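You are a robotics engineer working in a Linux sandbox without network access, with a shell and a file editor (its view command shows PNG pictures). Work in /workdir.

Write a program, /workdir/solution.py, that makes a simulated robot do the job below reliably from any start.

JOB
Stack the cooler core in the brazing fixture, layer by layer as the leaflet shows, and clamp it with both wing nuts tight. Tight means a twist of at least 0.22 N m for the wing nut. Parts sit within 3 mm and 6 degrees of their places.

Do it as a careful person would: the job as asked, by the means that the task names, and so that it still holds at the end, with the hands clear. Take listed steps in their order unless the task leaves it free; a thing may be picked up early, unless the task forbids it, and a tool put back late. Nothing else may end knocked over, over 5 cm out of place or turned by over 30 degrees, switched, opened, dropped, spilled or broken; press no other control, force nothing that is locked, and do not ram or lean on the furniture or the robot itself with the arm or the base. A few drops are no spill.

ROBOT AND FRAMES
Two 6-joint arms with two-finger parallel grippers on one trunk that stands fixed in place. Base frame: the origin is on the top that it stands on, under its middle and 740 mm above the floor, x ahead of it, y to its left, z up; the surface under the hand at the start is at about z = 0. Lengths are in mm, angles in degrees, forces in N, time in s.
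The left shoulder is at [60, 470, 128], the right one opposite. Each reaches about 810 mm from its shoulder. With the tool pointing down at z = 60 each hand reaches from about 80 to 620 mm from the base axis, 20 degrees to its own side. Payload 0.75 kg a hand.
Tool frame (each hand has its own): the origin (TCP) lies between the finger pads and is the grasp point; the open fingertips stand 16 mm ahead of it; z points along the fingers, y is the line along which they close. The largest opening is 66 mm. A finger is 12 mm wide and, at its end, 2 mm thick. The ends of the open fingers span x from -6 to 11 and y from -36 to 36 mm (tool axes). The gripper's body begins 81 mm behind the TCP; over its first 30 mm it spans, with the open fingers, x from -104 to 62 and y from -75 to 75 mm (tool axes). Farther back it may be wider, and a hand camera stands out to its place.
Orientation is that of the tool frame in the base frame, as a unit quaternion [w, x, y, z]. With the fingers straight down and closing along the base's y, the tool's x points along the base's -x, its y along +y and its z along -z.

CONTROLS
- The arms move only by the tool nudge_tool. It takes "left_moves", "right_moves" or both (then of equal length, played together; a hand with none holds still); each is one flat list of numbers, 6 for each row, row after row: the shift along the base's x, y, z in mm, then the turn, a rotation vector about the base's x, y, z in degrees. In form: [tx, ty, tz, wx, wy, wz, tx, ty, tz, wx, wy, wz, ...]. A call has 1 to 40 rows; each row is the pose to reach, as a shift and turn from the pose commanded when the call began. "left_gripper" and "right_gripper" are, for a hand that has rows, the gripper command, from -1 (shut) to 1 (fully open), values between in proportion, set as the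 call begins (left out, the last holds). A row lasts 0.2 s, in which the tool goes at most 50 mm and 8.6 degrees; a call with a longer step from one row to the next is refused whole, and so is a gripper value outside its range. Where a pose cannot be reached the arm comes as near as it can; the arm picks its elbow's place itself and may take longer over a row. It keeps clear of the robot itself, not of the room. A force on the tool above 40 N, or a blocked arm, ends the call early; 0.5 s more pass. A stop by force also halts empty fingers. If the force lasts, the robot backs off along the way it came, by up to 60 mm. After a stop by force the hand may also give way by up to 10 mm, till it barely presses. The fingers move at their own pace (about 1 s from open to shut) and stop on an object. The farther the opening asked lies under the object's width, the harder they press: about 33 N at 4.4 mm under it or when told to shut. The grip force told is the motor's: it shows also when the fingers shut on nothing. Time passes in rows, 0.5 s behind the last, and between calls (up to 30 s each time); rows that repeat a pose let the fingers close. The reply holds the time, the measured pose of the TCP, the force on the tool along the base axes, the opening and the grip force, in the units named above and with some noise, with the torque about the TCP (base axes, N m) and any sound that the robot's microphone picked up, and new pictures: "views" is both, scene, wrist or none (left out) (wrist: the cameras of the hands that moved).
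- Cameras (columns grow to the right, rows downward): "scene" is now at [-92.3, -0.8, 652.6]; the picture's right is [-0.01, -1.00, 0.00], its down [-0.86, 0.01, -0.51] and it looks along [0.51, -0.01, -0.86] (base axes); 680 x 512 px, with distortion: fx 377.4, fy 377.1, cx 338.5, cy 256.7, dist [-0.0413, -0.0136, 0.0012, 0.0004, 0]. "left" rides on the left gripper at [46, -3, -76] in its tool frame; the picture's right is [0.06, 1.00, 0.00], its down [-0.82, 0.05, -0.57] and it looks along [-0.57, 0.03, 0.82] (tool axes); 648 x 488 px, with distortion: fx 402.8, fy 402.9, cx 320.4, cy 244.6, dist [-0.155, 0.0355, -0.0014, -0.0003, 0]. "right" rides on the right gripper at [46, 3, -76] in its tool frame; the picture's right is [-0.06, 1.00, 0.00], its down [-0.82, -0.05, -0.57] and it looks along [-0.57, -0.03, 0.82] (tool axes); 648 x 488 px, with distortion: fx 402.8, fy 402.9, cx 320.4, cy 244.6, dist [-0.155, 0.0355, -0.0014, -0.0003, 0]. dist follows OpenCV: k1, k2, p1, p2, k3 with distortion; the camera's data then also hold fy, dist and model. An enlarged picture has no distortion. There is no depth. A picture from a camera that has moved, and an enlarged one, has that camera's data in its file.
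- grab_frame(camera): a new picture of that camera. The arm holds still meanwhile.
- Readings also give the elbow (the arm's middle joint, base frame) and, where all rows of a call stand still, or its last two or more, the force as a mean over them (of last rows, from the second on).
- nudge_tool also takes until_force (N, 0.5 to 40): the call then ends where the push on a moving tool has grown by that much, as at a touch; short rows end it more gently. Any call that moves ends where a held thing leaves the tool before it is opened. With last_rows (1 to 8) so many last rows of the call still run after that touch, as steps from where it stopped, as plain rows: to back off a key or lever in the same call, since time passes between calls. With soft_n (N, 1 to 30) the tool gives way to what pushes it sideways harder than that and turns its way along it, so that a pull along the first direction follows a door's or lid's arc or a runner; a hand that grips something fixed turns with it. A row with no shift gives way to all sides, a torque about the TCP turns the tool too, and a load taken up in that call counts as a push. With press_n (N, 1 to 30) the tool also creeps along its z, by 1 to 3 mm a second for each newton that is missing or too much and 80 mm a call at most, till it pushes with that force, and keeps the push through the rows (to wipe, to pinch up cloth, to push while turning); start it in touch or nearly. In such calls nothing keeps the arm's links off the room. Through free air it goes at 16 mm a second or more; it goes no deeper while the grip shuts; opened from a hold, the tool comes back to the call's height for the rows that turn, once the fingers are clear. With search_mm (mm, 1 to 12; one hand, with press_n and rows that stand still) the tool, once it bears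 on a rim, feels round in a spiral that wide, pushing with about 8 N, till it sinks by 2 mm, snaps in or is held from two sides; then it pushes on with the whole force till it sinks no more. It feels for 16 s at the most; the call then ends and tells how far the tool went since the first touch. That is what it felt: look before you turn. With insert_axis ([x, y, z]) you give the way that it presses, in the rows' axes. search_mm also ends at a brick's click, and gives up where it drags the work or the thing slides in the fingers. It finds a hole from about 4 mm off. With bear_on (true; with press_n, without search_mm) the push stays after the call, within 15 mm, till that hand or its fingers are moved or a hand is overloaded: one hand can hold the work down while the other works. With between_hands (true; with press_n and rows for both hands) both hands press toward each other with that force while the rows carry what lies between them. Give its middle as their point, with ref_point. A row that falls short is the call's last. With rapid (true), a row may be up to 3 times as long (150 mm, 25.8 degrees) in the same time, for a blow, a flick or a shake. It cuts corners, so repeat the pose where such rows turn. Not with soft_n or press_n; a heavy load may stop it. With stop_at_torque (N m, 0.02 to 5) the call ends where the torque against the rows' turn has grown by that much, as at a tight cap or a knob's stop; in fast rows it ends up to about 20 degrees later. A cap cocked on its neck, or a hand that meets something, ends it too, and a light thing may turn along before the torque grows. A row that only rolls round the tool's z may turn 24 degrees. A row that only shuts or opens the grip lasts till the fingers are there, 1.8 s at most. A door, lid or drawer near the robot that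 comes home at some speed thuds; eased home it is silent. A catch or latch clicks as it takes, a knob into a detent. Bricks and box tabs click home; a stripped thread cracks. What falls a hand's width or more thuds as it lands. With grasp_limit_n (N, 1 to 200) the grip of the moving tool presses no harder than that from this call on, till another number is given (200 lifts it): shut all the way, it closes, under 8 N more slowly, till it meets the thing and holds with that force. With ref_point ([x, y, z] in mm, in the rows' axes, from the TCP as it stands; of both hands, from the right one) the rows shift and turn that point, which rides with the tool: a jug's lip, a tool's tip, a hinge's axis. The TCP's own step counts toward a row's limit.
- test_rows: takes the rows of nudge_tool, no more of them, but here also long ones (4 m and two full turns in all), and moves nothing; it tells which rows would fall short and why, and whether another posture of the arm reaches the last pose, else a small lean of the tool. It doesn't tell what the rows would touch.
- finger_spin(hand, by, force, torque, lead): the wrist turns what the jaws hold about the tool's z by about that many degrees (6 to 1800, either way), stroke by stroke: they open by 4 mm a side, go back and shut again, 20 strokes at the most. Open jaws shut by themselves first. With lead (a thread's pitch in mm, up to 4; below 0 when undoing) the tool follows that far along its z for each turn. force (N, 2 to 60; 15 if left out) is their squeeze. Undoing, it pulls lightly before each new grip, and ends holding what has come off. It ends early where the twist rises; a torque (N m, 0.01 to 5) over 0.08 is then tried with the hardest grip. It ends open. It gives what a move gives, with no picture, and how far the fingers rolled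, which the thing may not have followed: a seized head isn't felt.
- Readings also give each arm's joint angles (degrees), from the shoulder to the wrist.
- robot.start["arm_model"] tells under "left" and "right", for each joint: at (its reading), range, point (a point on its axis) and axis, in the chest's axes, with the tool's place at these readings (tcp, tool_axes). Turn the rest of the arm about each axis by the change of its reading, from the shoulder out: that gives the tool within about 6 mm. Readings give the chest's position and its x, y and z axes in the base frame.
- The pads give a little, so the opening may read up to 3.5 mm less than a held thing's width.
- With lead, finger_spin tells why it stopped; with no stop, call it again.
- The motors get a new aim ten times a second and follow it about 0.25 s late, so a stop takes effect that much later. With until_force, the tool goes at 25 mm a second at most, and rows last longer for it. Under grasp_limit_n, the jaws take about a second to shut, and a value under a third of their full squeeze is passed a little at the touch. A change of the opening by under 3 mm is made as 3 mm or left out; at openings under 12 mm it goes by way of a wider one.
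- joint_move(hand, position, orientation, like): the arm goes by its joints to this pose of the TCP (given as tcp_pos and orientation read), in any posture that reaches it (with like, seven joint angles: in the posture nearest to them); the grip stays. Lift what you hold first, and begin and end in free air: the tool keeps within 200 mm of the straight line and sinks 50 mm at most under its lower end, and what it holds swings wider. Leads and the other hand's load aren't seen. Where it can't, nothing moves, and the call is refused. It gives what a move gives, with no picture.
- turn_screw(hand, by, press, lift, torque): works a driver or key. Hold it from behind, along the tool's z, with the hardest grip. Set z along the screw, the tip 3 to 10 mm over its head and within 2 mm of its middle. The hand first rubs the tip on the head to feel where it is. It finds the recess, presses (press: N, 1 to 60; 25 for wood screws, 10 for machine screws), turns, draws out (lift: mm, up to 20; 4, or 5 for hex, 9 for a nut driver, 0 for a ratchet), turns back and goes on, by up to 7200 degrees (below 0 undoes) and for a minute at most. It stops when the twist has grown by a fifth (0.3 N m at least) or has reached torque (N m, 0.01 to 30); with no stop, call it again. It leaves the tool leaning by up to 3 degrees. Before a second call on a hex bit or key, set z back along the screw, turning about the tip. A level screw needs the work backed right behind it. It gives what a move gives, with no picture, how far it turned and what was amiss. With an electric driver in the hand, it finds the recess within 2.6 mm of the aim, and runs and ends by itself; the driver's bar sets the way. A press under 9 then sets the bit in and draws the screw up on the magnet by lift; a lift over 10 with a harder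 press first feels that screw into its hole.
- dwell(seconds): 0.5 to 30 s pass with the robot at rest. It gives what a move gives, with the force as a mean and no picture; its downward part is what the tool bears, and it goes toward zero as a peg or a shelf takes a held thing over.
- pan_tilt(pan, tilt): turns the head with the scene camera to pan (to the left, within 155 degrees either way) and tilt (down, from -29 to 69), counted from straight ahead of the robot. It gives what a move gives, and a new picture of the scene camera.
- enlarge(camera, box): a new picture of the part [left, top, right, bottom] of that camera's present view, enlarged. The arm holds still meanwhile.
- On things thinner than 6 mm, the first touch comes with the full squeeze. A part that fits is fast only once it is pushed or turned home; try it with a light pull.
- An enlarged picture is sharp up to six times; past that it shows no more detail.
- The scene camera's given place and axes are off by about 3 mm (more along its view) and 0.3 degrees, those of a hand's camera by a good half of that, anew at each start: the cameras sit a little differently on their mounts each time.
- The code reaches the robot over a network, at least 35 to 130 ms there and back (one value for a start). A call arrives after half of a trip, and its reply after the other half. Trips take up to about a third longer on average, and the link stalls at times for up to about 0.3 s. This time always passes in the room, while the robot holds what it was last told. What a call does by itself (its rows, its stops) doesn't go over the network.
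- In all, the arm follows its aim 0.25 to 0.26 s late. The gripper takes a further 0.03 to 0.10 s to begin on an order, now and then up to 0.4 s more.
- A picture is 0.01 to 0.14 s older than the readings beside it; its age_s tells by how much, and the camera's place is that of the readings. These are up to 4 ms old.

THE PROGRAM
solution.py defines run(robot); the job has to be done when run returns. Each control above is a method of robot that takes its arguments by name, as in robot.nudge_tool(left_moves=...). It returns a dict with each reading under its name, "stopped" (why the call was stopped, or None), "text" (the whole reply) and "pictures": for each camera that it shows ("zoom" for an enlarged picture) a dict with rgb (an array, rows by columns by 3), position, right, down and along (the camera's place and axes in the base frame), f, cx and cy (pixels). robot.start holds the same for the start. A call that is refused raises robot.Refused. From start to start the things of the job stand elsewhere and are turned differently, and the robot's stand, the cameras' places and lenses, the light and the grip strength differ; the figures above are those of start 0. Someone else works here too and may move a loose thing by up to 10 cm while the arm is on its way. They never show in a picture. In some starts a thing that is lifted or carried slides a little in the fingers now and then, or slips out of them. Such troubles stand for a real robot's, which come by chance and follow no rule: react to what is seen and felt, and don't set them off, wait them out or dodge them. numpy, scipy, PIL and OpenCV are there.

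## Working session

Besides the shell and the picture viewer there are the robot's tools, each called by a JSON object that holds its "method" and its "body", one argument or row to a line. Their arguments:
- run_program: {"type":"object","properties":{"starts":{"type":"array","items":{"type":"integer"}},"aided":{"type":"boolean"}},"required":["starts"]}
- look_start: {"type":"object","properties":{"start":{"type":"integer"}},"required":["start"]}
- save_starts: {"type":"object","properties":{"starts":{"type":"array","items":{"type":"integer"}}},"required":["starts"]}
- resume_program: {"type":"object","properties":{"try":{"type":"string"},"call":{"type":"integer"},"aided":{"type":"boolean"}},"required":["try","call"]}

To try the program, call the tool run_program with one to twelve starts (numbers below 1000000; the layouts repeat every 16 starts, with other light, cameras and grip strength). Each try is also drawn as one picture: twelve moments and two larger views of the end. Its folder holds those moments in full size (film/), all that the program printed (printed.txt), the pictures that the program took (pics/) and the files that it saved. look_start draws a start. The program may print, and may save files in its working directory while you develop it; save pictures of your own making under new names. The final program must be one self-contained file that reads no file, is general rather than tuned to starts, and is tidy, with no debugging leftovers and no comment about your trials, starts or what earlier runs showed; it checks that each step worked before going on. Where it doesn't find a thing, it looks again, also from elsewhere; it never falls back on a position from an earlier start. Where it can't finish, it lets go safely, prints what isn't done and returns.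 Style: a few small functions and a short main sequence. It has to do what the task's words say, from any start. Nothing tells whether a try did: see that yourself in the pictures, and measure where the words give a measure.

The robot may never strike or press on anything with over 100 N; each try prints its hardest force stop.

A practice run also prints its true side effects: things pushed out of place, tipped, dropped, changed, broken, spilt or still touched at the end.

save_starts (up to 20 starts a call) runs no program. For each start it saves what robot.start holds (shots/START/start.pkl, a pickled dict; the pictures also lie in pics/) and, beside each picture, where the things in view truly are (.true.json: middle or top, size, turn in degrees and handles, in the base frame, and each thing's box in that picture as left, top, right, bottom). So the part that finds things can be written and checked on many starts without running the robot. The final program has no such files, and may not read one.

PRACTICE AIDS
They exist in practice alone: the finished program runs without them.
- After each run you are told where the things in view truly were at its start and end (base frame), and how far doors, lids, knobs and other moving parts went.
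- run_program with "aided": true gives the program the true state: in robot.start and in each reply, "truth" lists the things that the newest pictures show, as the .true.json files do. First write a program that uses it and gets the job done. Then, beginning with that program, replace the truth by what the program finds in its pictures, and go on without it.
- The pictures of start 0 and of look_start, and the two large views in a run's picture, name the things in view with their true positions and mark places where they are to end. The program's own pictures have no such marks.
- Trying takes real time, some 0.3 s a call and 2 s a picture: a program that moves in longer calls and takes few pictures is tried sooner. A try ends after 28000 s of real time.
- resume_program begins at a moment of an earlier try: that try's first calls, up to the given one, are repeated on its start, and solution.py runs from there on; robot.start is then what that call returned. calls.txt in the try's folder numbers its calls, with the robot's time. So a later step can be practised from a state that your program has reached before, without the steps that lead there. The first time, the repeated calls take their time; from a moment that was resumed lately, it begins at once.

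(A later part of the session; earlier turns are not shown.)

```bash
cd /workdir; sed -n 125,305p src/50_arm.py
```

```text
    def moves(self, aims):
        """A list of joint aims as the robot's rows."""
        rows = np.array([row_between(self.chain.pose(self.aim), self.chain.pose(aim)) for aim in aims])
        for before, turn in zip(rows[:, 3:], rows[1:, 3:]):
            if np.linalg.norm(turn - before) > 180:
                turn -= 360 * turn / np.linalg.norm(turn)
        return {f'{self.hand}_moves': rows.ravel().tolist()}

    def meets_body(self, poses):
        """Asks whether the robot would stop the arm short of its own body on a way through some poses."""
        key = poses[-1].round(2).tobytes()
        if key not in self.asked:
            aims = [self.joints_for(pose) for pose in poses]
            self.asked[key] = any(aim is None for aim in aims) or 'body' in self.robot.test_rows(
                **self.moves([*np.linspace(self.aim, aims[0], 5)[1:], *aims[1:]]))['text']
        return self.asked[key]

    def send(self, aims, **options):
        """Plays a list of joint aims, one row each. Gives why the robot stopped, or None."""
        for begin in range(0, len(aims), 20):
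            part, lag = aims[begin:begin + 20], self.joints - self.aim
            self.read(self.robot.nudge_tool(**self.moves(part), **options))
            self.aim = part[-1]
            if stopped := self.reply['stopped']:
                self.aim, self.halted = self.joints - lag, True
            if self.held and ('left the tool' in (stopped or '') or self.gap < self.hold.width / 2):
                lost, self.held = self.held, None
                lost.astray, lost.pose = True, self.pose @ self.grip
                raise Trouble(f'the {lost.kind} slipped out of the {self.hand} hand')
            if stopped:
                return stopped
        return None

    def jump(self, joints):
        """Goes by the joints to an aim that is told outright, so that the aim is known again."""
        pose = self.chain.pose(joints)
        self.read(self.robot.joint_move(
            hand=self.hand, position=pose[:3, 3].tolist(), like=np.insert(joints, 2, 0).tolist(),
            orientation=np.roll(Rotation.from_matrix(pose[:3, :3]).as_quat(), 1).tolist()))
        self.aim, self.halted = joints, False

    def follow(self, path, push=None, **options):
        """Leads the joints along a path of readings with their lags taken up, then slackens the aim against creep.

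        Where the tool may touch something, push is how hard it bears down, in N. Elsewhere, what is
        left of the way tells how the lags have changed.
        """
        turns = np.diff(np.vstack([self.joints, path]), axis=0)
        moving = np.abs(turns).sum(0) > 0.04
        edge = np.arange(6), (turns[-2:].sum(0) < 0).astype(int)
        slack = self.lags_at(path[-1]).mean(1)
        lag, taut = self.joints - self.aim, np.where(moving, self.lags_at(path[-1])[edge], slack)
        taut -= self.sag(path[-1]) * (push or 0)
        shares = np.minimum(np.arange(1, len(path) + 1) / np.ceil(len(path) / 3), 1)
        aims = [joints - lag - (taut - lag) * share for joints, share in zip(path, shares)]
        if stopped := self.send(aims + [aims[-1]] * 3 + [path[-1] - slack], **options):
            raise Trouble(f'the {self.hand} arm was stopped: {stopped}')
        if push is None and not self.halted:
            left = np.clip(self.joints - path[-1], -1, 1) * moving
            self.lags += 0.25 * left[:, None]
            self.lags[edge] += 0.35 * left

    def line(self, goal, pace):
        """The joints along a straight line to a pose, eased at both ends, with rows of up to pace mm."""
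        start, row = self.pose, row_between(self.pose, goal)
        count = int(np.ceil(1.57 * max(np.linalg.norm(row[:3]) / pace, np.linalg.norm(row[3:]) / 7)))
        path = [self.joints]
        for share in eased(count):
            pose = frame(turn=row[3:] * share) @ start
            pose[:3, 3] = start[:3, 3] + row[:3] * share
            path.append(self.need(pose, path[-1]))
        return path[1:]

    def glide(self, goal, pace=25, **options):
        self.follow(self.line(goal, pace), **options)

    def swing(self, start, end):
        """The joints on the way between two postures, never lower than the line between the tool's heights."""
        ends = self.pose_at(start), self.pose_at(end)
        poses = [self.pose_at(start + (end - start) * share) for share in np.linspace(0, 1, 9)]
        rows = np.array([row_between(a, b) for a, b in zip(poses, poses[1:])])
        size = max(np.linalg.norm(rows[:, :3], axis=1).max() / 40, np.linalg.norm(rows[:, 3:], axis=1).max() / 7)
        path = []
        for share in eased(int(np.ceil(1.57 * 8 * size))):
            joints = start + (end - start) * share
            pose = self.pose_at(joints)
            lack = ends[0][2, 3] * (1 - share) + ends[1][2, 3] * share - pose[2, 3]
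            higher = self.joints_for(raised(pose, lack), joints) if lack > 0.1 else None
            path.append(joints if higher is None else higher)
        return path

    def travel(self, goal, **options):
        self.follow(self.swing(self.joints, self.need(goal)), **options)

    def trim(self, goal, within=0.6, rounds=4, **options):
        """Nudges those joints that bring the fingertips nearest to their goal in spite of their scatter."""
        weights = np.array([1, 1, 0.25, 0.5, 0.5, 1])
        for _ in range(rounds):
            error = row_between(self.pose @ frame(TIP), goal @ frame(TIP)) * weights
            if np.linalg.norm(error) < within:
                break
            slopes = self.chain.motion(self.joints + self.errors[:6])[1]
            slopes[:3] += np.radians(np.cross(slopes[3:].T, self.pose[:3, :3] @ TIP)).T
            slopes *= weights[:, None]
            steps = [np.linalg.lstsq(slopes * moving, error, rcond=None)[0] for moving in product((0, 1), repeat=6)]
            step = min(steps[1:], key=lambda step: np.sum((slopes @ step - error) ** 2)
                       + np.sum((slopes * SCATTER * (np.abs(step) > 1e-6)) ** 2))
            self.follow([self.joints + step], **options)

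    def reach(self, goal, pace=25, **options):
        self.glide(goal, pace, **options)
        self.trim(goal)

    @property
    def spin(self):
        """The last joint's angle, counted the way that a nut is screwed on."""
        return self.joints[SPIN] * self.chain.sense

    def spin_to(self, spin, pace, **options):
        """Waits for the jaws, then turns the last joint alone. Gives why the robot stopped, or None."""
        angle = spin - self.spin
        turns = np.r_[0, 0, np.linspace(0, angle, int(np.ceil(abs(angle) / pace)) + 1), angle]
        return self.send(list(self.aim + np.outer(turns * self.chain.sense, np.arange(6) == SPIN)), **options)

    def set_gap(self, gap, **options):
        self.send([self.aim] * 2, **self.jaws(gap), **options)

    def jaws(self, gap):
        return {f'{self.hand}_gripper': float(np.clip(2 * gap / FULL_GAP - 1, -1, 1))}

    def park(self):
        joints = self.need(pointing_down(230, 520 * self.side, 260))
        if np.abs(joints - self.joints).max() > 8:
            self.follow(self.swing(self.joints, joints))
            self.jump(self.aim)

    def stretch(self, poses):
        """How far the wrist is from the shoulder at a pose."""
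        return np.linalg.norm(poses[..., :3, 3] - 200 * poses[..., :3, 2] - self.chain.pivots[SHOULDER], axis=-1)

    # ------------------------------------------------------------ seeing

    def camera(self, errors=None):
        """The hand camera's pose in the tool's frame."""
        errors = self.errors if errors is None else errors
        return frame(errors[9:12], errors[12:]) @ self.mount

    def picture(self):
        """A picture from the hand with the fingers masked; the readings are renewed from its place."""
        view = View(self.robot.grab_frame(camera=self.hand)['pictures'][self.hand])
        self.joints = self.chain.solve(view.pose @ inverse(self.mount), self.joints)
        for body in on_jaws(FINGER, self.gap) + on_jaws(KNUCKLE, self.gap):
            view.cover(apply(inverse(self.camera()), body), 5)
        view.pose = self.pose @ self.camera()
        return view

    def hide_in(self, view):
        """Masks the gripper in a view of the head camera."""
        for body in [*on_jaws(FINGER, self.gap), HAND_RAIL, HAND_BODY * (1, 0.35, 1)]:
            view.cover(apply(inverse(view.pose) @ self.pose, body), 6)
        return view

    def first_pictures(self):
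        yield self.robot.start['pictures'][self.hand]
        yield self.robot.grab_frame(camera=self.hand)['pictures'][self.hand]

    def find_mount(self, picture):
        """Measures how the camera sits on the gripper from where the fingertips show."""
        fingers = Shape(*on_jaws(FINGER, self.gap))

        def scene(x):
            return [(fingers, inverse(self.camera(np.r_[np.zeros(9), x])), 1)]
        self.errors, self.doubt = np.zeros(15), FIRST_DOUBT.copy()
        view, prior = View(picture), self.doubt[9:, 9:]
        view.open[250:] = 0
        fit = Fit([(view, scene)], prior, search(view, scene, prior, (8, 5, 3)))
        if fit.quality() > 0.5:
            self.errors[9:], self.doubt[9:, 9:] = fit.x, fit.covariance + spread([0.15] * 3, [0.02] * 3)
        return fit.quality() > 0.5
```

```bash
cd /workdir; cat src/80_nuts.py src/90_main.py; cat src/40_survey.py
```

```text
# ---------------------------------------------------------------- the wing nuts

THREAD_TOP, SNUG, TIGHT = 81.0, 0.13, 0.33  # mm, N m, N m
STROKE_END, STROKE, WING_LEAD = 150, 215, 45  # a finger's edge meets a wing this far past the middle between the two
CLEAR_GAP, DRIVING_GAP = 54, 19.5


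def start_nut(bench, x):
    """Lets a wing nut down over a stud's plain tip, gently till it is sure to be on."""
    arm, tip = fetch(bench, 'wing nut', bench.fixture.pose @ flat(x, 0, STUD_TOP, 90), 8)
    for _ in range(3):
        line_up(bench, arm, raised(tip, 5))
        arm.glide(raised(tip, -7) @ inverse(arm.grip), 2, push=0)
        if (arm.pose @ arm.grip)[2, 3] < STUD_TOP - 3:
            break
        rise(bench, arm, arm.pose[2, 3] + 15)
    else:
        raise Trouble('the wing nut does not go over its stud')
    lower(arm, raised(tip, THREAD_TOP - STUD_TOP) @ inverse(arm.grip), 3, 4)
    arm.held.stacked = True
    let_go(bench, arm, STUD_TOP + 40)


def locate_nut(view, nut, screens=(), least=0.45):
    """Corrects the height and the turn of a wing nut that should sit on a stud. Tells whether it does."""
    seen, guesses = copy(nut), [nut.pose @ flat(yaw=yaw) for yaw in range(0, 180, 30)]
    if locate(view, seen, spread(1, 1, 3, 0.3, 0.3, 10), screens, guesses=guesses, least=least) is None:
        return False
    nut.pose = flat(*nut.pose[:2, 3], seen.pose[2, 3], yaw_of(seen.pose))
    return True


def put_nut_on(bench, x):
    """Gives the wing nut that the head camera shows on a stud, after putting one there if need be."""
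    while True:
        views = bench.overview()
        seen = Thing('wing nut', bench.fixture.pose @ flat(x, 0, THREAD_TOP - 3))
        distance, nut = min(((np.linalg.norm(row_between(thing.pose, seen.pose)[:2]), thing) for thing in bench.things
                             if thing.kind == seen.kind), key=first, default=(np.inf, None))
        if nut and locate_nut(bench.head.close_up(apply(seen.pose, block(60, 60, 20))), seen, [bench.fixture], 0.65):
            bench.before, nut.pose, nut.stacked, nut.astray = views, seen.pose, True, False
            return nut
        if distance < STUD_X and nut.stacked:
            nut.stacked, nut.astray = False, True
            raise Trouble('the wing nut does not sit on its stud')
        start_nut(bench, x)


def between_wings(arm, nut, level):
    """The pose, and the wrist's angle, with the fingers midway between a nut's wings and a stroke ahead of them."""
    pose = pointing_down(*nut.pose[:2, 3], level + 5 + TIP[2], yaw_of(nut.pose) + 90)
    first, spin = STROKE_END - STROKE - 20, (arm.chain.solve(pose) - arm.errors[:6])[SPIN] * arm.chain.sense
    start = first + (spin - first) % 180
    return pose @ flat(yaw=start - spin), start


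def is_down(arm, nut, level):
    """Looks how a nut's wings stand, and tells whether it is down on the pressure bar."""
    if not locate_nut(arm.picture(), nut):
        raise Trouble('a wing nut does not show between the fingers')
    return nut.pose[2, 3] < level + 4.5


def drive_wings(arm, nut, level, twist, snug):
    """Pushes the wings round with the fingers' edges, in small steps once the nut is snug. Tells if it took the twist."""
    tight, twists = False, [0]
    for _ in range(24):
        pose, start = between_wings(arm, nut, level)
        arm.spin_to(start, 22, **arm.jaws(CLEAR_GAP))
        arm.trim(pose, 1.6, push=0)
        snug = snug or arm.spin_to(STROKE_END, 14, stop_at_torque=0.12, **arm.jaws(DRIVING_GAP))
        while snug and not tight and arm.spin < STROKE_END + 10:
            stopped = arm.spin_to(arm.spin + 8, 2, stop_at_torque=0.25, **arm.jaws(DRIVING_GAP))
            twists.append(arm.reply[f'{arm.hand}_torque'][2])
            tight = 'torque' in (stopped or '') or np.mean(twists[-2:]) > twist
        nut.pose = flat(*nut.pose[:3, 3], yaw_of(arm.pose) + 90 + WING_LEAD)
        snug = snug and twists[-1] > SNUG
        if tight:
            break
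    arm.spin_to(arm.spin - WING_LEAD, 10, **arm.jaws(CLEAR_GAP))
    return tight


def tighten_nut(bench, x, level, twist):
    """Screws a stud's nut down till it takes a twist, and sees that it then sits on the pressure bar."""
    nut = put_nut_on(bench, x)
    arm = min(bench.arms, key=lambda arm: arm.stretch(nut.pose @ DOWN))
    pose, _ = between_wings(arm, nut, level)
    approach(bench, arm, raised(pose, LOOK_HEIGHT))
    lower(arm, raised(pose, LOOK_HEIGHT), 25, 6, **arm.jaws(CLEAR_GAP))
    lower(arm, pose)
    if not drive_wings(arm, nut, level, twist, snug=is_down(arm, nut, level)):
        raise Trouble('a wing nut does not get tight')
    if not is_down(arm, nut, level):
        raise Trouble('a wing nut is stuck above the pressure bar')
    rise(bench, arm, STUD_TOP + 40)


# ---------------------------------------------------------------- the job

TRIES = 9


def withdraw(bench):
    """Draws both hands back and lays down what one still holds."""
    for arm in bench.arms:
        if arm.held is None and 3 < arm.gap < FULL_GAP - 4:
            arm.set_gap(arm.gap + 11)
        if arm.pose[2, 3] < TRAVEL_HEIGHT - 10 or arm.halted:
            rise(bench, arm, STUD_TOP + 25)
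        if arm.held:
            put_back(bench, arm)
    for arm in bench.arms:
        arm.park()


def recover(bench):
    """Clears the hands and finds out anew where everything lies."""
    withdraw(bench)
    for thing in bench.things:
        if thing.astray:
            track_down(bench, thing)
    if bench.fixture:
        bench.overview()
        bench.survey()
        bench.look_around()


def persist(bench, step, *details):
    """Tries a step again and again, with a new look at the table after each failure. Tells whether it worked."""
    for attempt in range(TRIES):
        try:
            if attempt:
                recover(bench)
            step(bench, *details)
            return True
        except (Trouble, bench.robot.Refused) as trouble:
            print(f'Trouble: {trouble}.')
    return False


def job():
    """The steps in their order, each with its name."""
    yield 'find the things', Bench.set_up
    yield 'sort the plates', sort_plates
    level = BASE_TOP
    for number, layer in enumerate(LAYERS, 1):
        for part in layer:
            yield f'lay a {part.kind} in layer {number}', stack_part, part, level
        level += SIZES[part.kind][2]
    yield 'put the right wing nut on', put_nut_on, STUD_X
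    yield 'put the left wing nut on', put_nut_on, -STUD_X
    yield 'run the right wing nut down', tighten_nut, STUD_X, level, SNUG
    yield 'tighten the left wing nut', tighten_nut, -STUD_X, level, TIGHT
    yield 'tighten the right wing nut', tighten_nut, STUD_X, level, TIGHT
    yield 'check the left wing nut again', tighten_nut, -STUD_X, level, TIGHT


def run(robot):
    bench, steps = Bench(robot), list(job())
    while steps and persist(bench, *steps[0][1:]):
        steps.pop(0)
    persist(bench, withdraw)
    if steps:
        print(f'Giving up. Not done: {"; ".join(step[0] for step in steps)}.')
    else:
        print('The core is stacked and both wing nuts are tight.')

# ---------------------------------------------------------------- the table as the head camera sees it

MAP_CORNER, MAP_SIZE, MAP_HEIGHT = np.array([-80, -600]), (800, 1240), 5.0
WANTED = {'fixture': 1, 'graphite block': 1, 'thick plate': 2, 'thin sheet': 2, 'wide fin': 2, 'pressure bar': 1,
          'narrow fin': 1, 'long bar': 2, 'short bar': 4, 'wing nut': 2}
SMALL = {'short bar', 'wing nut'}
ROBOT = [(0, 0, [(25, 50), (700, 30)]), *[(60, y, [(10, 108), (75, 70), (250, 58)]) for y in (-470, 470)]]


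def cells(points):
    """Indices into a map, which has one cell to the square mm."""
    indices = np.clip(points[..., :2] - MAP_CORNER + 0.5, 0, np.subtract(MAP_SIZE, 1)).astype(int)
    return indices[..., 0], indices[..., 1]


def paint(image, points, value, corner=MAP_CORNER):
    hull = cv2.convexHull(((points[:, 1::-1] - corner[::-1]) * 16).round().astype(np.int32))
    cv2.fillConvexPoly(image, hull, value, cv2.LINE_8, 4)


class TopView:
    """A camera's pictures laid flat on the table, with where they differ from its bare top."""

    def __init__(self, views):
        self.views, self.eye = views, views[0].pose[:3, 3]
        layers = np.array([self.laid_flat(view) for view in views])
        best = np.take_along_axis(layers, layers[..., 3:].argmax(0)[None], 0)[0]
        seen, self.light = best[..., 3] > 0, best[..., :3].mean(2)
        tint = cv2.GaussianBlur(best[..., :3] / (3 * self.light[..., None] + 3), (0, 0), 0.7)
        bare = np.median(tint[seen], axis=0)
        for _ in range(2):
            plain = seen & (np.abs(tint - bare).sum(2) < 0.05)
            bare = self.smooth(tint * plain[..., None]) / self.smooth(plain)[..., None]
        self.filled = np.where(seen, np.clip((np.abs(tint - bare).sum(2) - 0.035) / 0.04, 0, 1), 1).astype(np.float32)
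        self.light /= self.smooth(self.light * plain) / self.smooth(plain)
        wide = cv2.distanceTransform((self.filled > 0.3).astype(np.uint8), cv2.DIST_L2, 5) > 66
        bulky = cv2.distanceTransform(1 - wide.astype(np.uint8), cv2.DIST_L2, 5) < 70
        self.filled[bulky] *= 0.4
        self.unknown = self.filled.copy()

    @staticmethod
    def laid_flat(view):
        """A view's colours at each place of the map, and how far inside the picture the place lies."""
        places = np.dstack([*np.indices(MAP_SIZE), np.zeros(MAP_SIZE)]) + (*MAP_CORNER, MAP_HEIGHT)
        pixels = view.pixels(apply(inverse(view.pose), places))
        return np.dstack([view.colours(pixels), np.float32(view.margin(pixels) * view.sees(pixels))])

    @staticmethod
    def smooth(image):
        small = cv2.resize(image.astype(np.float32), None, fx=0.05, fy=0.05, interpolation=cv2.INTER_AREA)
        return cv2.resize(cv2.GaussianBlur(small, (0, 0), 3), MAP_SIZE[::-1]) + 1e-6

    def silhouette(self, kind, pose):
        """A thing's image in the map: the window that it lies in, and the masks of all of it and of its top."""
        def image(points):
            rays = apply(pose, points) - self.eye
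            return self.eye + rays * (MAP_HEIGHT - self.eye[2]) / rays[:, 2:]
        points = image(SHAPES[kind].points)
        low, high = np.array(cells(points.min(0) - 10)), np.array(cells(points.max(0) + 10)) + 1
        whole, top = np.zeros((2, *(high - low)), np.uint8)
        for body in SHAPES[kind].bodies:
            paint(whole, image(body), 1, MAP_CORNER + low)
            paint(top, image(body[body[:, 2] > 0.4 * body[:, 2].max()]), 1, MAP_CORNER + low)
        return np.s_[low[0]:high[0], low[1]:high[1]], whole, top

    def likeness(self, kind, pose, filled=None):
        """Near 1 where a thing of that kind fills its image and has bare table round it."""
        window, whole, top = self.silhouette(kind, pose)
        filled = (self.unknown if filled is None else filled)[window]
        inside = min(cv2.mean(filled, part)[0] for part in (top, top & grown(1 - top, 4)))
        return inside - cv2.mean(filled, grown(whole, 6) - grown(whole, 1))[0]

    def merit(self, kind, pose):
        """The likeness, less a fine for a wrong tone: the graphite is darker than the table, the plates lighter."""
        window, _, top = self.silhouette(kind, pose)
        lighter = np.median(self.light[window][top > 0]) - 0.95
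        wrong = lighter if kind == 'graphite block' else -lighter if kind in ON_RACK else 0
        return self.likeness(kind, pose) - np.clip(wrong, 0, 0.3)

    def explain(self, thing):
        window, whole, _ = self.silhouette(thing.kind, thing.pose)
        self.unknown[window][grown(whole, 3) > 0] = 0

    def proposals(self, kind):
        """The places (x, y, yaw) where a box of that kind's size fits best."""
        length, width = np.array(SIZES[kind][:2]) // 4 * 2 + 1
        small = cv2.resize(self.unknown, None, fx=0.5, fy=0.5, interpolation=cv2.INTER_AREA)
        found, rise = [], (RACK_TOP * (kind in ON_RACK) + SIZES[kind][2] / 2 - MAP_HEIGHT) / self.eye[2]
        for yaw in range(0, 180, 5):
            turn = cv2.getRotationMatrix2D(np.divide(small.shape[::-1], 2), -yaw, 1)
            turn[:, 2] += 370 - np.divide(small.shape[::-1], 2)
            turned = cv2.warpAffine(small, turn, (740, 740), borderValue=1)
            box, near, far = (cv2.boxFilter(turned, -1, (int(width + rim), int(length + rim)), normalize=False)
                              for rim in (0, 2, 10))
            merit = box / (length * width) - (far - near) / (8 * (length + width + 12))
            for i, j in np.argwhere((merit > 0.3) & (merit == cv2.dilate(merit, np.ones((9, 9))))):
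                place = 2 * (cv2.invertAffineTransform(turn) @ (j, i, 1))[::-1] + MAP_CORNER + 0.5
                found.append((merit[i, j], *(place + (self.eye[:2] - place) * rise), yaw))
        best = []
        for _, *place in sorted(found, reverse=True):
            inside = np.abs(place[:2] - MAP_CORNER - np.divide(MAP_SIZE, 2)) < np.divide(MAP_SIZE, 2) - 30
            if len(best) < 20 and inside.all() and all(np.hypot(*np.subtract(place, other)[:2]) > 25 for other in best):
                best.append(place)
        return best

    def settle(self, kind, place):
        """The pose near a place at which a thing of that kind fits its image best."""
        def pose(x):
            return flat(x[0], x[1], RACK_TOP * (kind in ON_RACK), x[2])

        def unlike(x):
            return -self.likeness(kind, pose(x), self.filled)
        if kind == 'wing nut':
            place = min((np.add(place, (*shift, turn)) for shift in product((-6, 0, 6), repeat=2)
                         for turn in range(0, 180, 20)), key=unlike)
        simplex = np.vstack([np.zeros(3), np.diag([4, 4, 300 / max(SIZES[kind])])]) + place
        options = {'initial_simplex': simplex, 'xatol': 0.3, 'fatol': 0.01}
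        return pose(minimize(unlike, place, method='Nelder-Mead', options=options).x)

    def tallest_unknown(self):
        """For each place, how tall something unexplained may stand there and still fit the picture."""
        there = cv2.morphologyEx((self.unknown > 0.3).astype(np.uint8), cv2.MORPH_OPEN, np.ones((7, 7)))
        solid, heights = there, there * np.float32(15)
        for height in range(15, 200, 10):
            scale = (self.eye[2] - MAP_HEIGHT) / (self.eye[2] - height)
            stretch = np.c_[np.eye(2) * scale, (self.eye[:2] - MAP_CORNER)[::-1] * (1 - scale)]
            solid = solid & cv2.warpAffine(there, stretch, MAP_SIZE[::-1], borderValue=1,
                                           flags=cv2.INTER_NEAREST | cv2.WARP_INVERSE_MAP)
            heights += solid * np.float32(10)
        heights[:45 - MAP_CORNER[0]] = 0
        for x, y, rings in ROBOT:
            paint(heights, circle(x, y, 0, rings[0][1] + 15), 0)
        return heights


def missing(things):
    """The kinds of which there are too few, each as often as it lacks."""
    return [kind for kind, count in WANTED.items() for _ in range(count - sum(t.kind == kind for t in things))]


def take_stock(top, things):
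    """Adds those things to a list that it lacks and that show in a top view, the big ones first."""
    for thing in things:
        top.explain(thing)
    for group in (SIZES.keys() - SMALL, SMALL, SMALL):
        found = [Thing(kind, top.settle(kind, place))
                 for kind in sorted(group & set(missing(things))) for place in top.proposals(kind)]
        while found := [t for t in found if t.kind in missing(things) and top.merit(t.kind, t.pose) > 0.45]:
            best = max(found, key=lambda t: top.merit(t.kind, t.pose))
            found.remove(best)
            if top.merit(best.kind, best.pose) + sharpen(top.views, best) > 1.25:
                things.append(best)
                top.explain(best)
    return things


def head_shots(views, things, poses):
    """The views that show one of the things, each with its scene; poses(x) gives the map's and the things'."""
    def scene(view):
        def items(x):
            world, places = poses(x)
            back = inverse(view.pose) @ world
            return [(thing.shape, back @ place, 1) for thing, place in zip(things, places)]
        return items
    middles = np.array([thing.pose[:3, 3] for thing in things])
    return [(view, scene(view)) for view in views
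            if view.margin(view.pixels(apply(inverse(view.pose), middles))).max() > -40]


def sharpen(views, thing):
    """Shifts and turns a thing on its support till its edges fit; gives the share of them that was found."""
    def pose(x):
        return thing.pose @ flat(x[0], x[1], 0, x[2])
    shots = head_shots(views, [thing], lambda x: (np.eye(4), [pose(x)]))
    if not shots:
        return 0
    fit = Fit(shots, spread(2, 2, 3), reaches=(3, 2, 2))
    thing.pose = pose(fit.x)
    return fit.quality()


class Head:
    """The scene camera. It keeps one aim, so that all its pictures share one error."""

    TILES = [(left, top, left + 240, top + 181) for top in (108, 282) for left in (10, 220, 430)]

    def __init__(self, robot):
        self.robot, self.correction = robot, np.eye(4)
        self.whole = View(robot.pan_tilt(pan=0, tilt=58)['pictures']['scene'])

    def enlarged(self, box):
        view = View(self.robot.enlarge(camera='scene', box=[int(edge) for edge in box])['pictures']['zoom'])
        view.pose = self.correction @ view.pose
        return view

    def picture(self):
        view = View(self.robot.grab_frame(camera='scene')['pictures']['scene'])
        view.pose = self.correction @ view.pose
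        return view

    def tiles(self):
        return [self.enlarged(box) for box in self.TILES]

    def close_up(self, points):
        pixels = self.whole.pixels(apply(inverse(self.correction @ self.whole.pose), points))
        half = self.whole.size * max((np.ptp(pixels, axis=0) / self.whole.size).max() + 0.02, 1 / 6) / 2
        middle = np.clip((pixels.min(0) + pixels.max(0)) / 2, half, self.whole.size - half)
        return self.enlarged([*(middle - half), *(middle + half)])

    def level(self, views, things):
        """Corrects the camera's height and lean, and the views', so that the big things have their known sizes."""
        things = [thing for thing in things if 'fin' not in thing.kind and thing.size[0] > 100]
        eye = views[0].pose[:3, 3]

        def poses(x):
            error = frame(eye) @ frame((0, 0, x[0]), (x[1], x[2], 0)) @ frame(-eye)
            places = []
            for thing, (dx, dy, dz, turn) in zip(things, x[3:].reshape(-1, 4)):
                seen, ray = apply(error, thing.pose[:3, 3]), error[:3, :3] @ (thing.pose[:3, 3] - eye)
                middle = seen + ray * (thing.pose[2, 3] + dz - seen[2]) / ray[2]
                places.append(flat(*(middle + (dx, dy, 0)), yaw_of(thing.pose) + turn))
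            return inverse(error), places
        prior = spread(6, 0.4, 0.4, *[(2, 2, 3 if thing.kind in ON_RACK else 0.1, 2) for thing in things])
        self.correction = inverse(poses(Fit(head_shots(views, things, poses), prior).x)[0])
        for view in views:
            view.pose = self.correction @ view.pose
```

```bash
cd /workdir; cat dev/dbg.py dev/ed.py dev/r.py dev/tr.sh dev/m.py dev/build.py; ls; ls runs 2>/dev/null | tail -20
```

```text
import pickle as _pk, time as _tm, traceback as _tb, sys as _sys
np.set_printoptions(precision=1,suppress=True,linewidth=200)
_Q=[0]; _LOG=[]; _N=[0]; _B=[None]; _OUT=[]
def _p(*a):
    _OUT.append(' '.join(map(str,a)))
    with open('trace.txt','a') as f: f.write(_OUT[-1]+'\n')
def _strip(r):
    r=dict(r)
    if 'pictures' in r: r['pictures']={c:{k:(cv2.imencode('.jpg',v,[1,97,cv2.IMWRITE_JPEG_SAMPLING_FACTOR,cv2.IMWRITE_JPEG_SAMPLING_FACTOR_444])[1] if k=='rgb' else v) for k,v in p.items()} for c,p in r['pictures'].items()}
    return r
class _Rec:
    def __init__(s,robot): s.r=robot; s.start=robot.start; s.Refused=robot.Refused; _LOG.append(('start',{},_strip(robot.start),{}))
    def __getattr__(s,n):
        def f(**k):
            try: r=getattr(s.r,n)(**k)
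            except s.Refused as e: _LOG.append((n,k,{'refused':str(e)},{})); _p('REFUSED',n,e); raise
            _LOG.append((n,k,_strip(r),{}))
            extra=[l for l in r.get('text','').split('\n') if l and 'joints allow' not in l and not l.startswith(('stops so far','time','left_','right_','chest','head pan','pictures','Pictures')) and n not in('enlarge','grab_frame','pan_tilt','test_rows')]
            if r.get('stopped') or extra: _p('  @%d'%(len(_LOG)-1),n,'stopped:',r.get('stopped'),'|'.join(extra)[:300])
            return r
        return f
def _draw(view,scene,x,spacing=6):
    im=view.image.copy(); im=np.clip(255*(im/255)**.7,0,255); im[view.open==0]*=(1,.8,.8); im=im.astype(np.uint8)
    p,n,_,o=expected_edges(view,scene,x,spacing)
    if len(p):
        e,c=view.nearest_edges(p,n,2)
        for u,ee,cc in zip(p,e,c): cv2.circle(im,tuple(np.round(u*16).astype(int)),11,(0,255,0) if abs(ee)<1.2 and cc>.4 else (255,0,0),-1,cv2.LINE_AA,4)
    return im
_fit0=Fit.__init__
def _fit(self,shots,prior,*a,**k):
    _fit0(self,shots,prior,*a,**k)
    f=_sys._getframe(1); who=f.f_code.co_name
    if who=='<listcomp>': f=f.f_back; who=f.f_code.co_name
    if who=='fitted' and a and a[0] is None and self.quality()<=_Q[0]+.02: return
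    _Q[0]=self.quality()
    if who=='fitted' and f.f_back.f_back.f_code.co_name=='overview' and self.quality()>.6: return
    if who in('sharpen','level') or (who=='fitted' and f.f_back.f_locals.get('guesses') and self.quality()<.6): return
    if who=='fitted': f=f.f_back; who=f.f_back.f_code.co_name+('/head' if shots[0][0].size[0]>660 else '/hand')+' '+f.f_locals['thing'].kind
    _N[0]+=1
    _p('  fit %d @%d %s q %.2f/%d s %.2f x'%(_N[0],len(_LOG)-1,who,self.quality(),len(self.owner),self.support([0,1])),self.x)
    cv2.imwrite('fit%03d.jpg'%_N[0],np.hstack([cv2.resize(_draw(v,s,self.x),(648,488)) for v,s in shots])[:,:,::-1],[1,85])
Fit.__init__=_fit
def _traced(owner,name,before=None,after=None):
    fn=globals()[name] if owner is None else getattr(owner,name)
    def g(*a,**k):
        if before: before(*a,**k)
        r=fn(*a,**k)
        if after: after(r,*a,**k)
        return r
    if owner is None: globals()[name]=g
    else: setattr(owner,name,g)
def _at(): return '@%d t%.0f'%(len(_LOG)-1,[l[2]['time'] for l in _LOG if 'time' in l[2]][-1])
def _pack(v): return dict(v.__dict__,image=cv2.imencode('.png',np.clip(v.image+.5,0,255).astype(np.uint8))[1])
def _unpack(d):
    v=View.__new__(View); v.__dict__.update(d); v.image=cv2.imdecode(d['image'],1).astype(np.float32); return v
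def _save(b,tag):
    D=dict(things=[dict(t.__dict__) for t in b.things],arms=[{k:(b.things.index(v) if k=='held' and v is not None else v.__dict__ if k=='hold' and v is not None else v) for k,v in a.__dict__.items() if k not in('robot','chain','reply')} for a in b.arms],
      rest={k:v for k,v in b.__dict__.items() if k not in('things','arms','head','fixture','unknown','room','robot','before')},before=[_pack(v) for v in getattr(b,'before',None) or []],unknown=b.unknown.astype(np.uint8),room=np.minimum(b.room,255).astype(np.uint8),corr=b.head.correction,whole={k:v for k,v in b.head.whole.__dict__.items() if k not in('image','open')},start=_LOG[0][2])
    import zlib; open('state_%s_%d.z'%(tag,len(_LOG)-1),'wb').write(zlib.compress(_pk.dumps(D),1))
def _restore(robot,D):
    from types import SimpleNamespace as NS
    b=Bench.__new__(Bench); b.__dict__.update(D['rest']); b.robot=robot; b.things=[]
    for d in D['things']: t=Thing(d['kind'],d['pose']); t.__dict__.update(d); b.things.append(t)
    b.fixture=[t for t in b.things if t.kind=='fixture'][0]; b.unknown=D['unknown'].astype(np.float32); b.room=D['room'].astype(np.float32); b.arms=[]; b.before=[_unpack(d) for d in D['before']]
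    for d in D['arms']:
        a=Arm.__new__(Arm); a.__dict__.update(d); a.robot=robot; a.chain=Chain(D['start']['arm_model'][a.hand],D['start']['chest position']); a.held=None if a.held is None else b.things[a.held]; a.hold=a.hold and NS(**a.hold); b.arms.append(a)
    b.head=Head.__new__(Head); b.head.robot=robot; b.head.correction=D['corr']; b.head.whole=View.__new__(View); b.head.whole.__dict__.update(D['whole']); _B[0]=b
    return b
def _tip(arm,goal): return row_between(goal@frame(TIP),arm.pose@frame(TIP))
_traced(Bench,'survey',lambda b,*a:_B.__setitem__(0,b),lambda r,b,*a:_p('survey',_at(),'missing',missing(b.things)))
_traced(None,'stack_part',lambda b,p,*a,**k:(_p('==',p.kind,_at()),_save(b,p.kind.replace(' ',''))))
_traced(None,'take',lambda b,p:_p(' take',p.arm.hand,p.thing.kind,p.start[:3,3],'yaw %.0f hold'%yaw_of(p.start),(p.hold.pose@frame(TIP))[:3,3],'lean %.0f'%np.degrees(np.arccos(-p.hold.pose[2,2])),'cost %.1f'%p.cost,'SLIDE'*bool(p.sliding),'to',p.end[:3,3],_at()),lambda r,b,p:_p(' took gap',p.arm.gap,'force',p.arm.reply[p.arm.hand+'_grasp_force'],_at()))
def _ypr(P): return Rotation.from_matrix(P[:3,:3]).as_euler('ZYX',degrees=True)
_traced(None,'hunt',None,lambda r,t,*a:_p('  hunt',t.kind,apply(r,(0,0,t.size[2]/2)),'ypr',_ypr(r),_at()))
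_traced(None,'track_down',lambda b,t:_save(b,'hunt'),lambda r,b,t:_p('  tracked',t.kind,apply(t.pose,(0,0,t.size[2]/2)),'ypr',_ypr(t.pose),_at()))
_lf=locate_fin
def locate_fin(view,fin,doubt):
    was=fin.pose; r=_lf(view,fin,doubt); _N[0]+=1
    _p('  fin %d @%d %s/%s %s %s'%(_N[0],len(_LOG)-1,_sys._getframe(2).f_code.co_name,'head' if view.size[0]>660 else 'hand',fin.kind,r),step_between(was,fin.pose))
    cv2.imwrite('fit%03d.jpg'%_N[0],cv2.resize(_draw(view,lambda x:[(fin.shape,inverse(view.pose)@fin.pose,1)],np.zeros(1)),(648,488))[:,:,::-1],[1,85])
    return r
_traced(None,'look_at',None,lambda r,b,arm,t,h:_p('  top %.1f'%(r.pose[2,3]+r.size[2])))
_traced(None,'lower',None,lambda r,arm,goal,*a,**k:_p('  lower z%.0f'%(goal@frame(TIP))[2,3],_tip(arm,goal),'@%d'%(len(_LOG)-1)))
_traced(Arm,'trim',None,lambda r,arm,goal,*a,**k:_p('  trim z%.0f'%(goal@frame(TIP))[2,3],_tip(arm,goal),'@%d'%(len(_LOG)-1)))
_print=print
def print(*a): _print(*a); _p('TROUBLE' if str(a[0]).startswith('Trouble') else 'SAID',_at(),*a)
_traced(None,'recover',lambda b:_save(b,'trouble'))
_traced(None,'start_nut',lambda b,*a,**k:(_p('== nut',_at()),_save(b,'nut')))
_traced(None,'tighten_nut',lambda b,*a,**k:(_p('== tighten',_at()),_save(b,'tighten')))
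_traced(None,'locate_nut',None,lambda r,v,nut,*a:_p('  nut',r,'z %.1f'%nut.pose[2,3]))
_traced(Bench,'overview',lambda b:_Q.append(b.fixture.pose),lambda r,b:_Q[-1] is b.fixture.pose or _p('  FIXTURE MOVED',step_between(_Q[-1],b.fixture.pose)))
def _st(r,arm,spin,pace,**k):
    if pace<20: _p('  spin %.0f/%.0f Tz %.2f gap %.1f'%(arm.spin,spin,arm.reply[arm.hand+'_torque'][2],arm.gap),arm.pose[:3,3],'@%d'%(len(_LOG)-1))
_traced(Arm,'spin_to',None,_st)
def _wrap(fn):
    def run(robot):
        t=_tm.time()
        try: fn(_Rec(robot))
        except Exception: _p(_tb.format_exc()); _print(_tb.format_exc()[-600:])
        finally:
            _pk.dump(_LOG,open('log.pkl','wb')); _print('calls',len(_LOG),'real %.0f s'%(_tm.time()-t))
            if _B[0] is not None: _save(_B[0],'end')
    return run
def _load(f):
    import zlib,glob
    return _pk.loads(zlib.decompress(open(glob.glob('/workdir/runs/'+f)[0],'rb').read()))
def sub(fn,a,b):
    import glob
    fn=glob.glob('/workdir/src/%s*.py'%fn)[0] if not fn.endswith('.py') else fn
    s=open(fn).read(); assert s.count(a)==1,(fn,a,s.count(a)); open(fn,'w').write(s.replace(a,b))
"""r.py RUN CALL NSTEPS [extras]: builds solution.py to go on from a saved state"""
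import sys,os
run,call,n=sys.argv[1:4]
open('xr.py','w').write('''
def _exp(robot):
    bench=_restore(robot,_load('%s/state_*_%s.z'))
    for a in bench.arms: a.read(robot.start)
    k=2+len(bench.stack())
    for step in list(job())[k:k+%s]:
        if not persist(bench,*step[1:]): _p('GAVE UP'); break
    persist(bench,withdraw)
run=_wrap(_exp)
'''%(run,call,n))
os.system('python3 build.py dbg %s xr'%' '.join(sys.argv[4:]))
#!/bin/bash
# tr.sh RUN FROM TO : trace lines between two calls
awk -v a=$2 -v b=$3 '{ if (match($0,/@[0-9]+/)) c=substr($0,RSTART+1,RLENGTH-1)+0; if (c>=a && c<=b) print }' /workdir/runs/$1/trace.txt | sed 's/  */ /g' | cut -c1-${4:-130}
import sys,glob
from u import *
d=sorted(glob.glob('/workdir/runs/%s*'%sys.argv[1]))[0]
ims=[]
for a in sys.argv[2:]:
    if a[0]=='p':
        f=glob.glob(d+'/pics/%03d_*.png'%int(a[1:]))[0]; im=cv2.imread(f); ims.append(cv2.resize(np.clip(255*(im/255)**.7,0,255).astype(np.uint8),(648,488)))
    else: ims.append(cv2.imread(d+'/fit%03d.jpg'%int(a)))
mont(ims,min(len(ims),2 if len(ims)<5 else 3),rgb=False,scale=1 if len(ims)<5 else .75)
import glob,sys
src=''.join(open(f).read() for f in sorted(glob.glob('/workdir/src/*.py')))
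open('/workdir/dev/sol.py','w').write(src)
if len(sys.argv)>1:
    extra=''.join('\n\n'+open('/workdir/dev/'+n+'.py').read() for n in sys.argv[1:] if n!='final')
    open('/workdir/solution.py','w').write(src.rstrip()+'\n'+extra)
print(src.count('\n'),'lines')
dev
pics
runs
shots
solution.py
src
start0
v.png
v2.png
v3.png
035_start218
035_start219
036_start219
037_start213
038_start216
039_start220
039_start221
039_start222
039_start223
039_start224
039_start225
039_start226
039_start227
039_start228
039_start229
039_start230
039_start231
040_start221
041_start221
042_start221
```

```bash
cd /workdir; for r in 229 230 231 223; do echo "=== $r"; grep -n "TROUBLE\|FIXTURE\|tracked" runs/039_start$r/trace.txt | cut -c1-160; done
```

```text
=== 229
77:TROUBLE @158 t315 Trouble: the jaws closed to 66 mm on the wide fin.
96:  FIXTURE MOVED [ 1.3  0.6 -0.  -0.   0.   0.1]
104:TROUBLE @220 t429 Trouble: the left hand met something 10 mm too early.
112:TROUBLE @242 t464 Trouble: the left hand met something 7 mm too early.
122:TROUBLE @266 t501 Trouble: the left hand met something 5 mm too early.
130:TROUBLE @289 t540 Trouble: the left hand met something 9 mm too early.
138:TROUBLE @313 t581 Trouble: the left hand met something 6 mm too early.
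235:TROUBLE @499 t950 Trouble: the left hand met something 4 mm too early.
261:TROUBLE @559 t1072 Trouble: the left hand met something 4 mm too early.
289:  FIXTURE MOVED [ 0.7  1.  -0.  -0.   0.   0.1]
408:TROUBLE @856 t1691 Trouble: the graphite block slipped out of the right hand.
412:  tracked graphite block [386.3 -30.3   5.2] ypr [-84.4  -0.   -0. ] @870 t1722
=== 230
129:TROUBLE @364 t513 Trouble: the long bar is not where it was.
291:TROUBLE @1181 t1203 Trouble: the thick plate does not lie in its place.
295:  tracked thick plate [262.4  73.2  61.8] ypr [-89.8   6.9  -1.1] @1190 t1223
352:TROUBLE @1287 t1421 Trouble: the left hand met something 21 mm too early.
373:TROUBLE @1336 t1505 Trouble: the left hand met something 21 mm too early.
=== 231
307:TROUBLE @617 t1217 Trouble: the graphite block does not lie in its place.
311:  tracked graphite block [264.7  68.2  65.9] ypr [-89.9  -4.9  -0.1] @626 t1237
327:TROUBLE @656 t1296 Trouble: the left hand met something 17 mm too early.
374:TROUBLE @755 t1470 Trouble: the wing nut is not where it was.
=== 223
300:TROUBLE @595 t1207 Trouble: the left hand met something 6 mm too early.
318:TROUBLE @642 t1298 Trouble: the left hand met something 6 mm too early.
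336:TROUBLE @689 t1389 Trouble: the left hand met something 6 mm too early.
364:TROUBLE @756 t1524 Trouble: the jaws closed to 0 mm on the pressure bar.
```

```bash
cd /workdir; cat src/30_vision.py | sed -n 95,222p
```

```text
            owner.append(np.full(len(points), k))
            tangents.append(along @ pose[:3, :3].T)
    own, owner, tangents = np.vstack(own), np.concatenate(owner), np.vstack(tangents)

    def in_camera(items):
        poses = np.array([pose for _, pose, _ in items])[owner]
        return np.einsum('nij,nj->ni', poses[:, :3, :3], own) + poses[:, :3, 3]

    points = in_camera(items)
    seen = view.sees(view.pixels(points)) & (points[:, 2] > 20)
    for shape, pose, _ in items:
        back = inverse(pose)
        seen[seen] = ~shape.hides(back[:3, 3], apply(back, points[seen]))
    own, owner, points = own[seen], owner[seen], points[seen]
    pixels = view.pixels(points)
    normals = (view.pixels(points + 0.1 * tangents[seen]) - pixels)[:, ::-1] * (-1, 1)
    normals /= np.linalg.norm(normals, axis=1, keepdims=True) + 1e-9
    slopes = np.stack([(view.pixels(in_camera(scene(x + step))) - pixels) / 0.01 for step in np.eye(len(x)) / 100], -1)
    return pixels, normals, slopes, owner


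def search(view, scene, prior, tolerances=(12, 8, 5, 3, 2)):
    """A rough fit from afar: many guesses at x, the best of which breed while the tolerance shrinks."""
    size = len(prior)
    pixels, normals, slopes, _ = expected_edges(view, scene, np.zeros(size), 8)
    if len(pixels) < 10:
        return np.zeros(size)
    random = np.random.default_rng(0)
    some = random.permutation(len(pixels))[:300]
    pixels, normals, slopes = pixels[some], normals[some], slopes[some]
    direction = np.round(np.arctan2(normals[:, 1], normals[:, 0]) / np.pi * 8).astype(int) % 8
    stiffness, effect = np.linalg.inv(prior), np.einsum('nij,nik->jk', slopes, slopes) / len(slopes)
    guesses = random.normal(size=(4000, size)) @ np.linalg.cholesky(prior).T * 1.3
    sharp = view.edge_maps()
    for tolerance in tolerances:
        maps = softened(sharp, tolerance)
        jitter = np.linalg.cholesky(np.linalg.inv(effect * size / tolerance ** 2 + 4 * stiffness))
        for _ in range(2):
            shifts = (guesses @ slopes.reshape(-1, size).T).reshape(len(guesses), -1, 2)
            at = np.clip(pixels + shifts + 0.5, 0, view.size - 1).astype(int)
            merit = maps[direction, at[..., 1], at[..., 0]].mean(1) - 0.003 * (guesses @ stiffness * guesses).sum(1)
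            best = guesses[np.argsort(-merit)[:80]]
            guesses = np.vstack([best, np.repeat(best, 20, 0) + random.normal(size=(1600, size)) @ jitter.T])
    return best[0]


class Fit:
    """The x, drawn toward 0 by its prior covariance, that lays scenes on the edges of their views."""

    def __init__(self, shots, prior, guess=None, reaches=(5, 3, 3)):
        self.x = np.zeros(len(prior)) if guess is None else guess
        stiffness = np.linalg.inv(prior)
        for reach in reaches:
            rows = [self.measure(view, scene, reach) for view, scene in shots]
            slopes, offsets, clear, self.owner = (np.concatenate(part) for part in zip(*rows))
            step = np.zeros(len(prior))
            for _ in range(6):
                weights = clear / (1 + ((offsets - slopes @ step) / (0.3 * reach)) ** 2) ** 2 / 4
                information = slopes.T @ (slopes * weights[:, None]) + stiffness
                step = np.linalg.solve(information, slopes.T @ (weights * offsets) - stiffness @ self.x)
            self.x = self.x + step
        self.covariance = np.linalg.inv(information)
        self.matched, self.slopes = clear * (np.abs(offsets - slopes @ step) < 0.6 * reach), slopes

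    def measure(self, view, scene, reach):
        pixels, normals, slopes, owner = expected_edges(view, scene, self.x, 7)
        offsets, clear = view.nearest_edges(pixels, normals, reach) if len(pixels) else (owner, owner)
        return np.einsum('ni,nij->nj', normals, slopes), offsets, clear, owner

    def quality(self, item=None):
        """The share of the expected edges that were found, of all items or of one."""
        mine = self.matched if item is None else self.matched[self.owner == item]
        return mine.sum() / max(len(mine), 12)

    def support(self, unknowns):
        """The least share that was found of the edges that tell one of these unknowns."""
        telling = self.slopes[:, unknowns] ** 2
        return (self.matched @ telling / (telling.sum(0) + 1)).min()


def crest_match(view, kind, pose, doubt):
    """Shifts a fin in its plane till its crests cover the bright stripes that show. Gives how well, and the pose."""
    (axis, count), size = CRESTS[kind], SIZES[kind]
    order, cell = [axis, 1 - axis, 2], size[axis] / (count + 0.5) / 12
    comb = np.zeros((12 * count - 11, round(size[1 - axis] / cell)), np.float32)
    comb[::12] = 1
    across, along = ((np.arange(length + 80) - (length + 79) / 2) * cell for length in comb.shape)
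    points = np.stack(np.broadcast_arrays(across[:, None], along, size[2]), -1)[..., order]
    pixels = view.pixels(apply(inverse(view.pose) @ pose, points))
    tone, seen = np.log(view.colours(pixels).mean(2) + 25), view.sees(pixels)
    stripes = cv2.dilate(tone - (np.roll(tone, 6, 0) + np.roll(tone, -6, 0)) / 2, np.ones((3, 1))) * seen
    usual = np.maximum(cv2.dilate(cv2.blur(cv2.dilate(stripes, np.ones((13, 1))), (15, 25)), np.ones((25, 25))), 0.1)
    merit = cv2.matchTemplate(np.float32((np.clip(stripes / usual, 0, 1) - 0.35) * seen), comb, cv2.TM_CCORR)
    merit /= 0.65 * max((seen[40:-40, 40:-40] * comb).sum(), comb.sum() / 4)
    shifts = (np.indices(merit.shape).reshape(2, -1).T[:, order[:2]] - 40) * cell
    merit = merit.ravel() - 0.002 * (shifts ** 2 / np.diag(doubt)[:2]).sum(1)
    return merit.max(), pose @ flat(*shifts[merit.argmax()])


def locate_fin(view, fin, doubt):
    """Corrects a fin's pose in its plane by its crests, whose edges are too alike to fit. Tells whether it shows."""
    merit, pose = max((crest_match(view, fin.kind, fin.pose @ flat(yaw=yaw), doubt)
                       for yaw in np.arange(-10, 10.1, 0.5) if yaw ** 2 <= 4 * doubt[5, 5]), key=first)
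    if merit > 0.35:
        fin.pose = pose
    return merit > 0.35


def locate(view, thing, doubt, screens=(), must_tell=(0, 1), guesses=None, least=0.45):
    """Corrects a thing's pose, or the best of several guesses at it, by a view.

    Gives the doubt that is left, or None if the thing doesn't show there.
    """
    if thing.kind in CRESTS and (lies_flat(thing.pose) or not thing.astray):
        return doubt if locate_fin(view, thing, doubt) else None
    back = inverse(view.pose)
    screens = [(other.shape, back @ other.pose, 0) for other in screens if other is not thing]

    def fitted(pose):
        def scene(x):
            return [(thing.shape, back @ moved(pose, x), 1), *screens]
        fits = [Fit([(view, scene)], doubt, guess) for guess in (search(view, scene, doubt), None)]
        return max(fits, key=Fit.quality), pose
    fit, pose = max(map(fitted, guesses or [thing.pose]), key=lambda entry: entry[0].quality())
    if fit.quality() < least or fit.support(must_tell) < 0.25:
        return None
    thing.pose = moved(pose, fit.x)
    return fit.covariance
```

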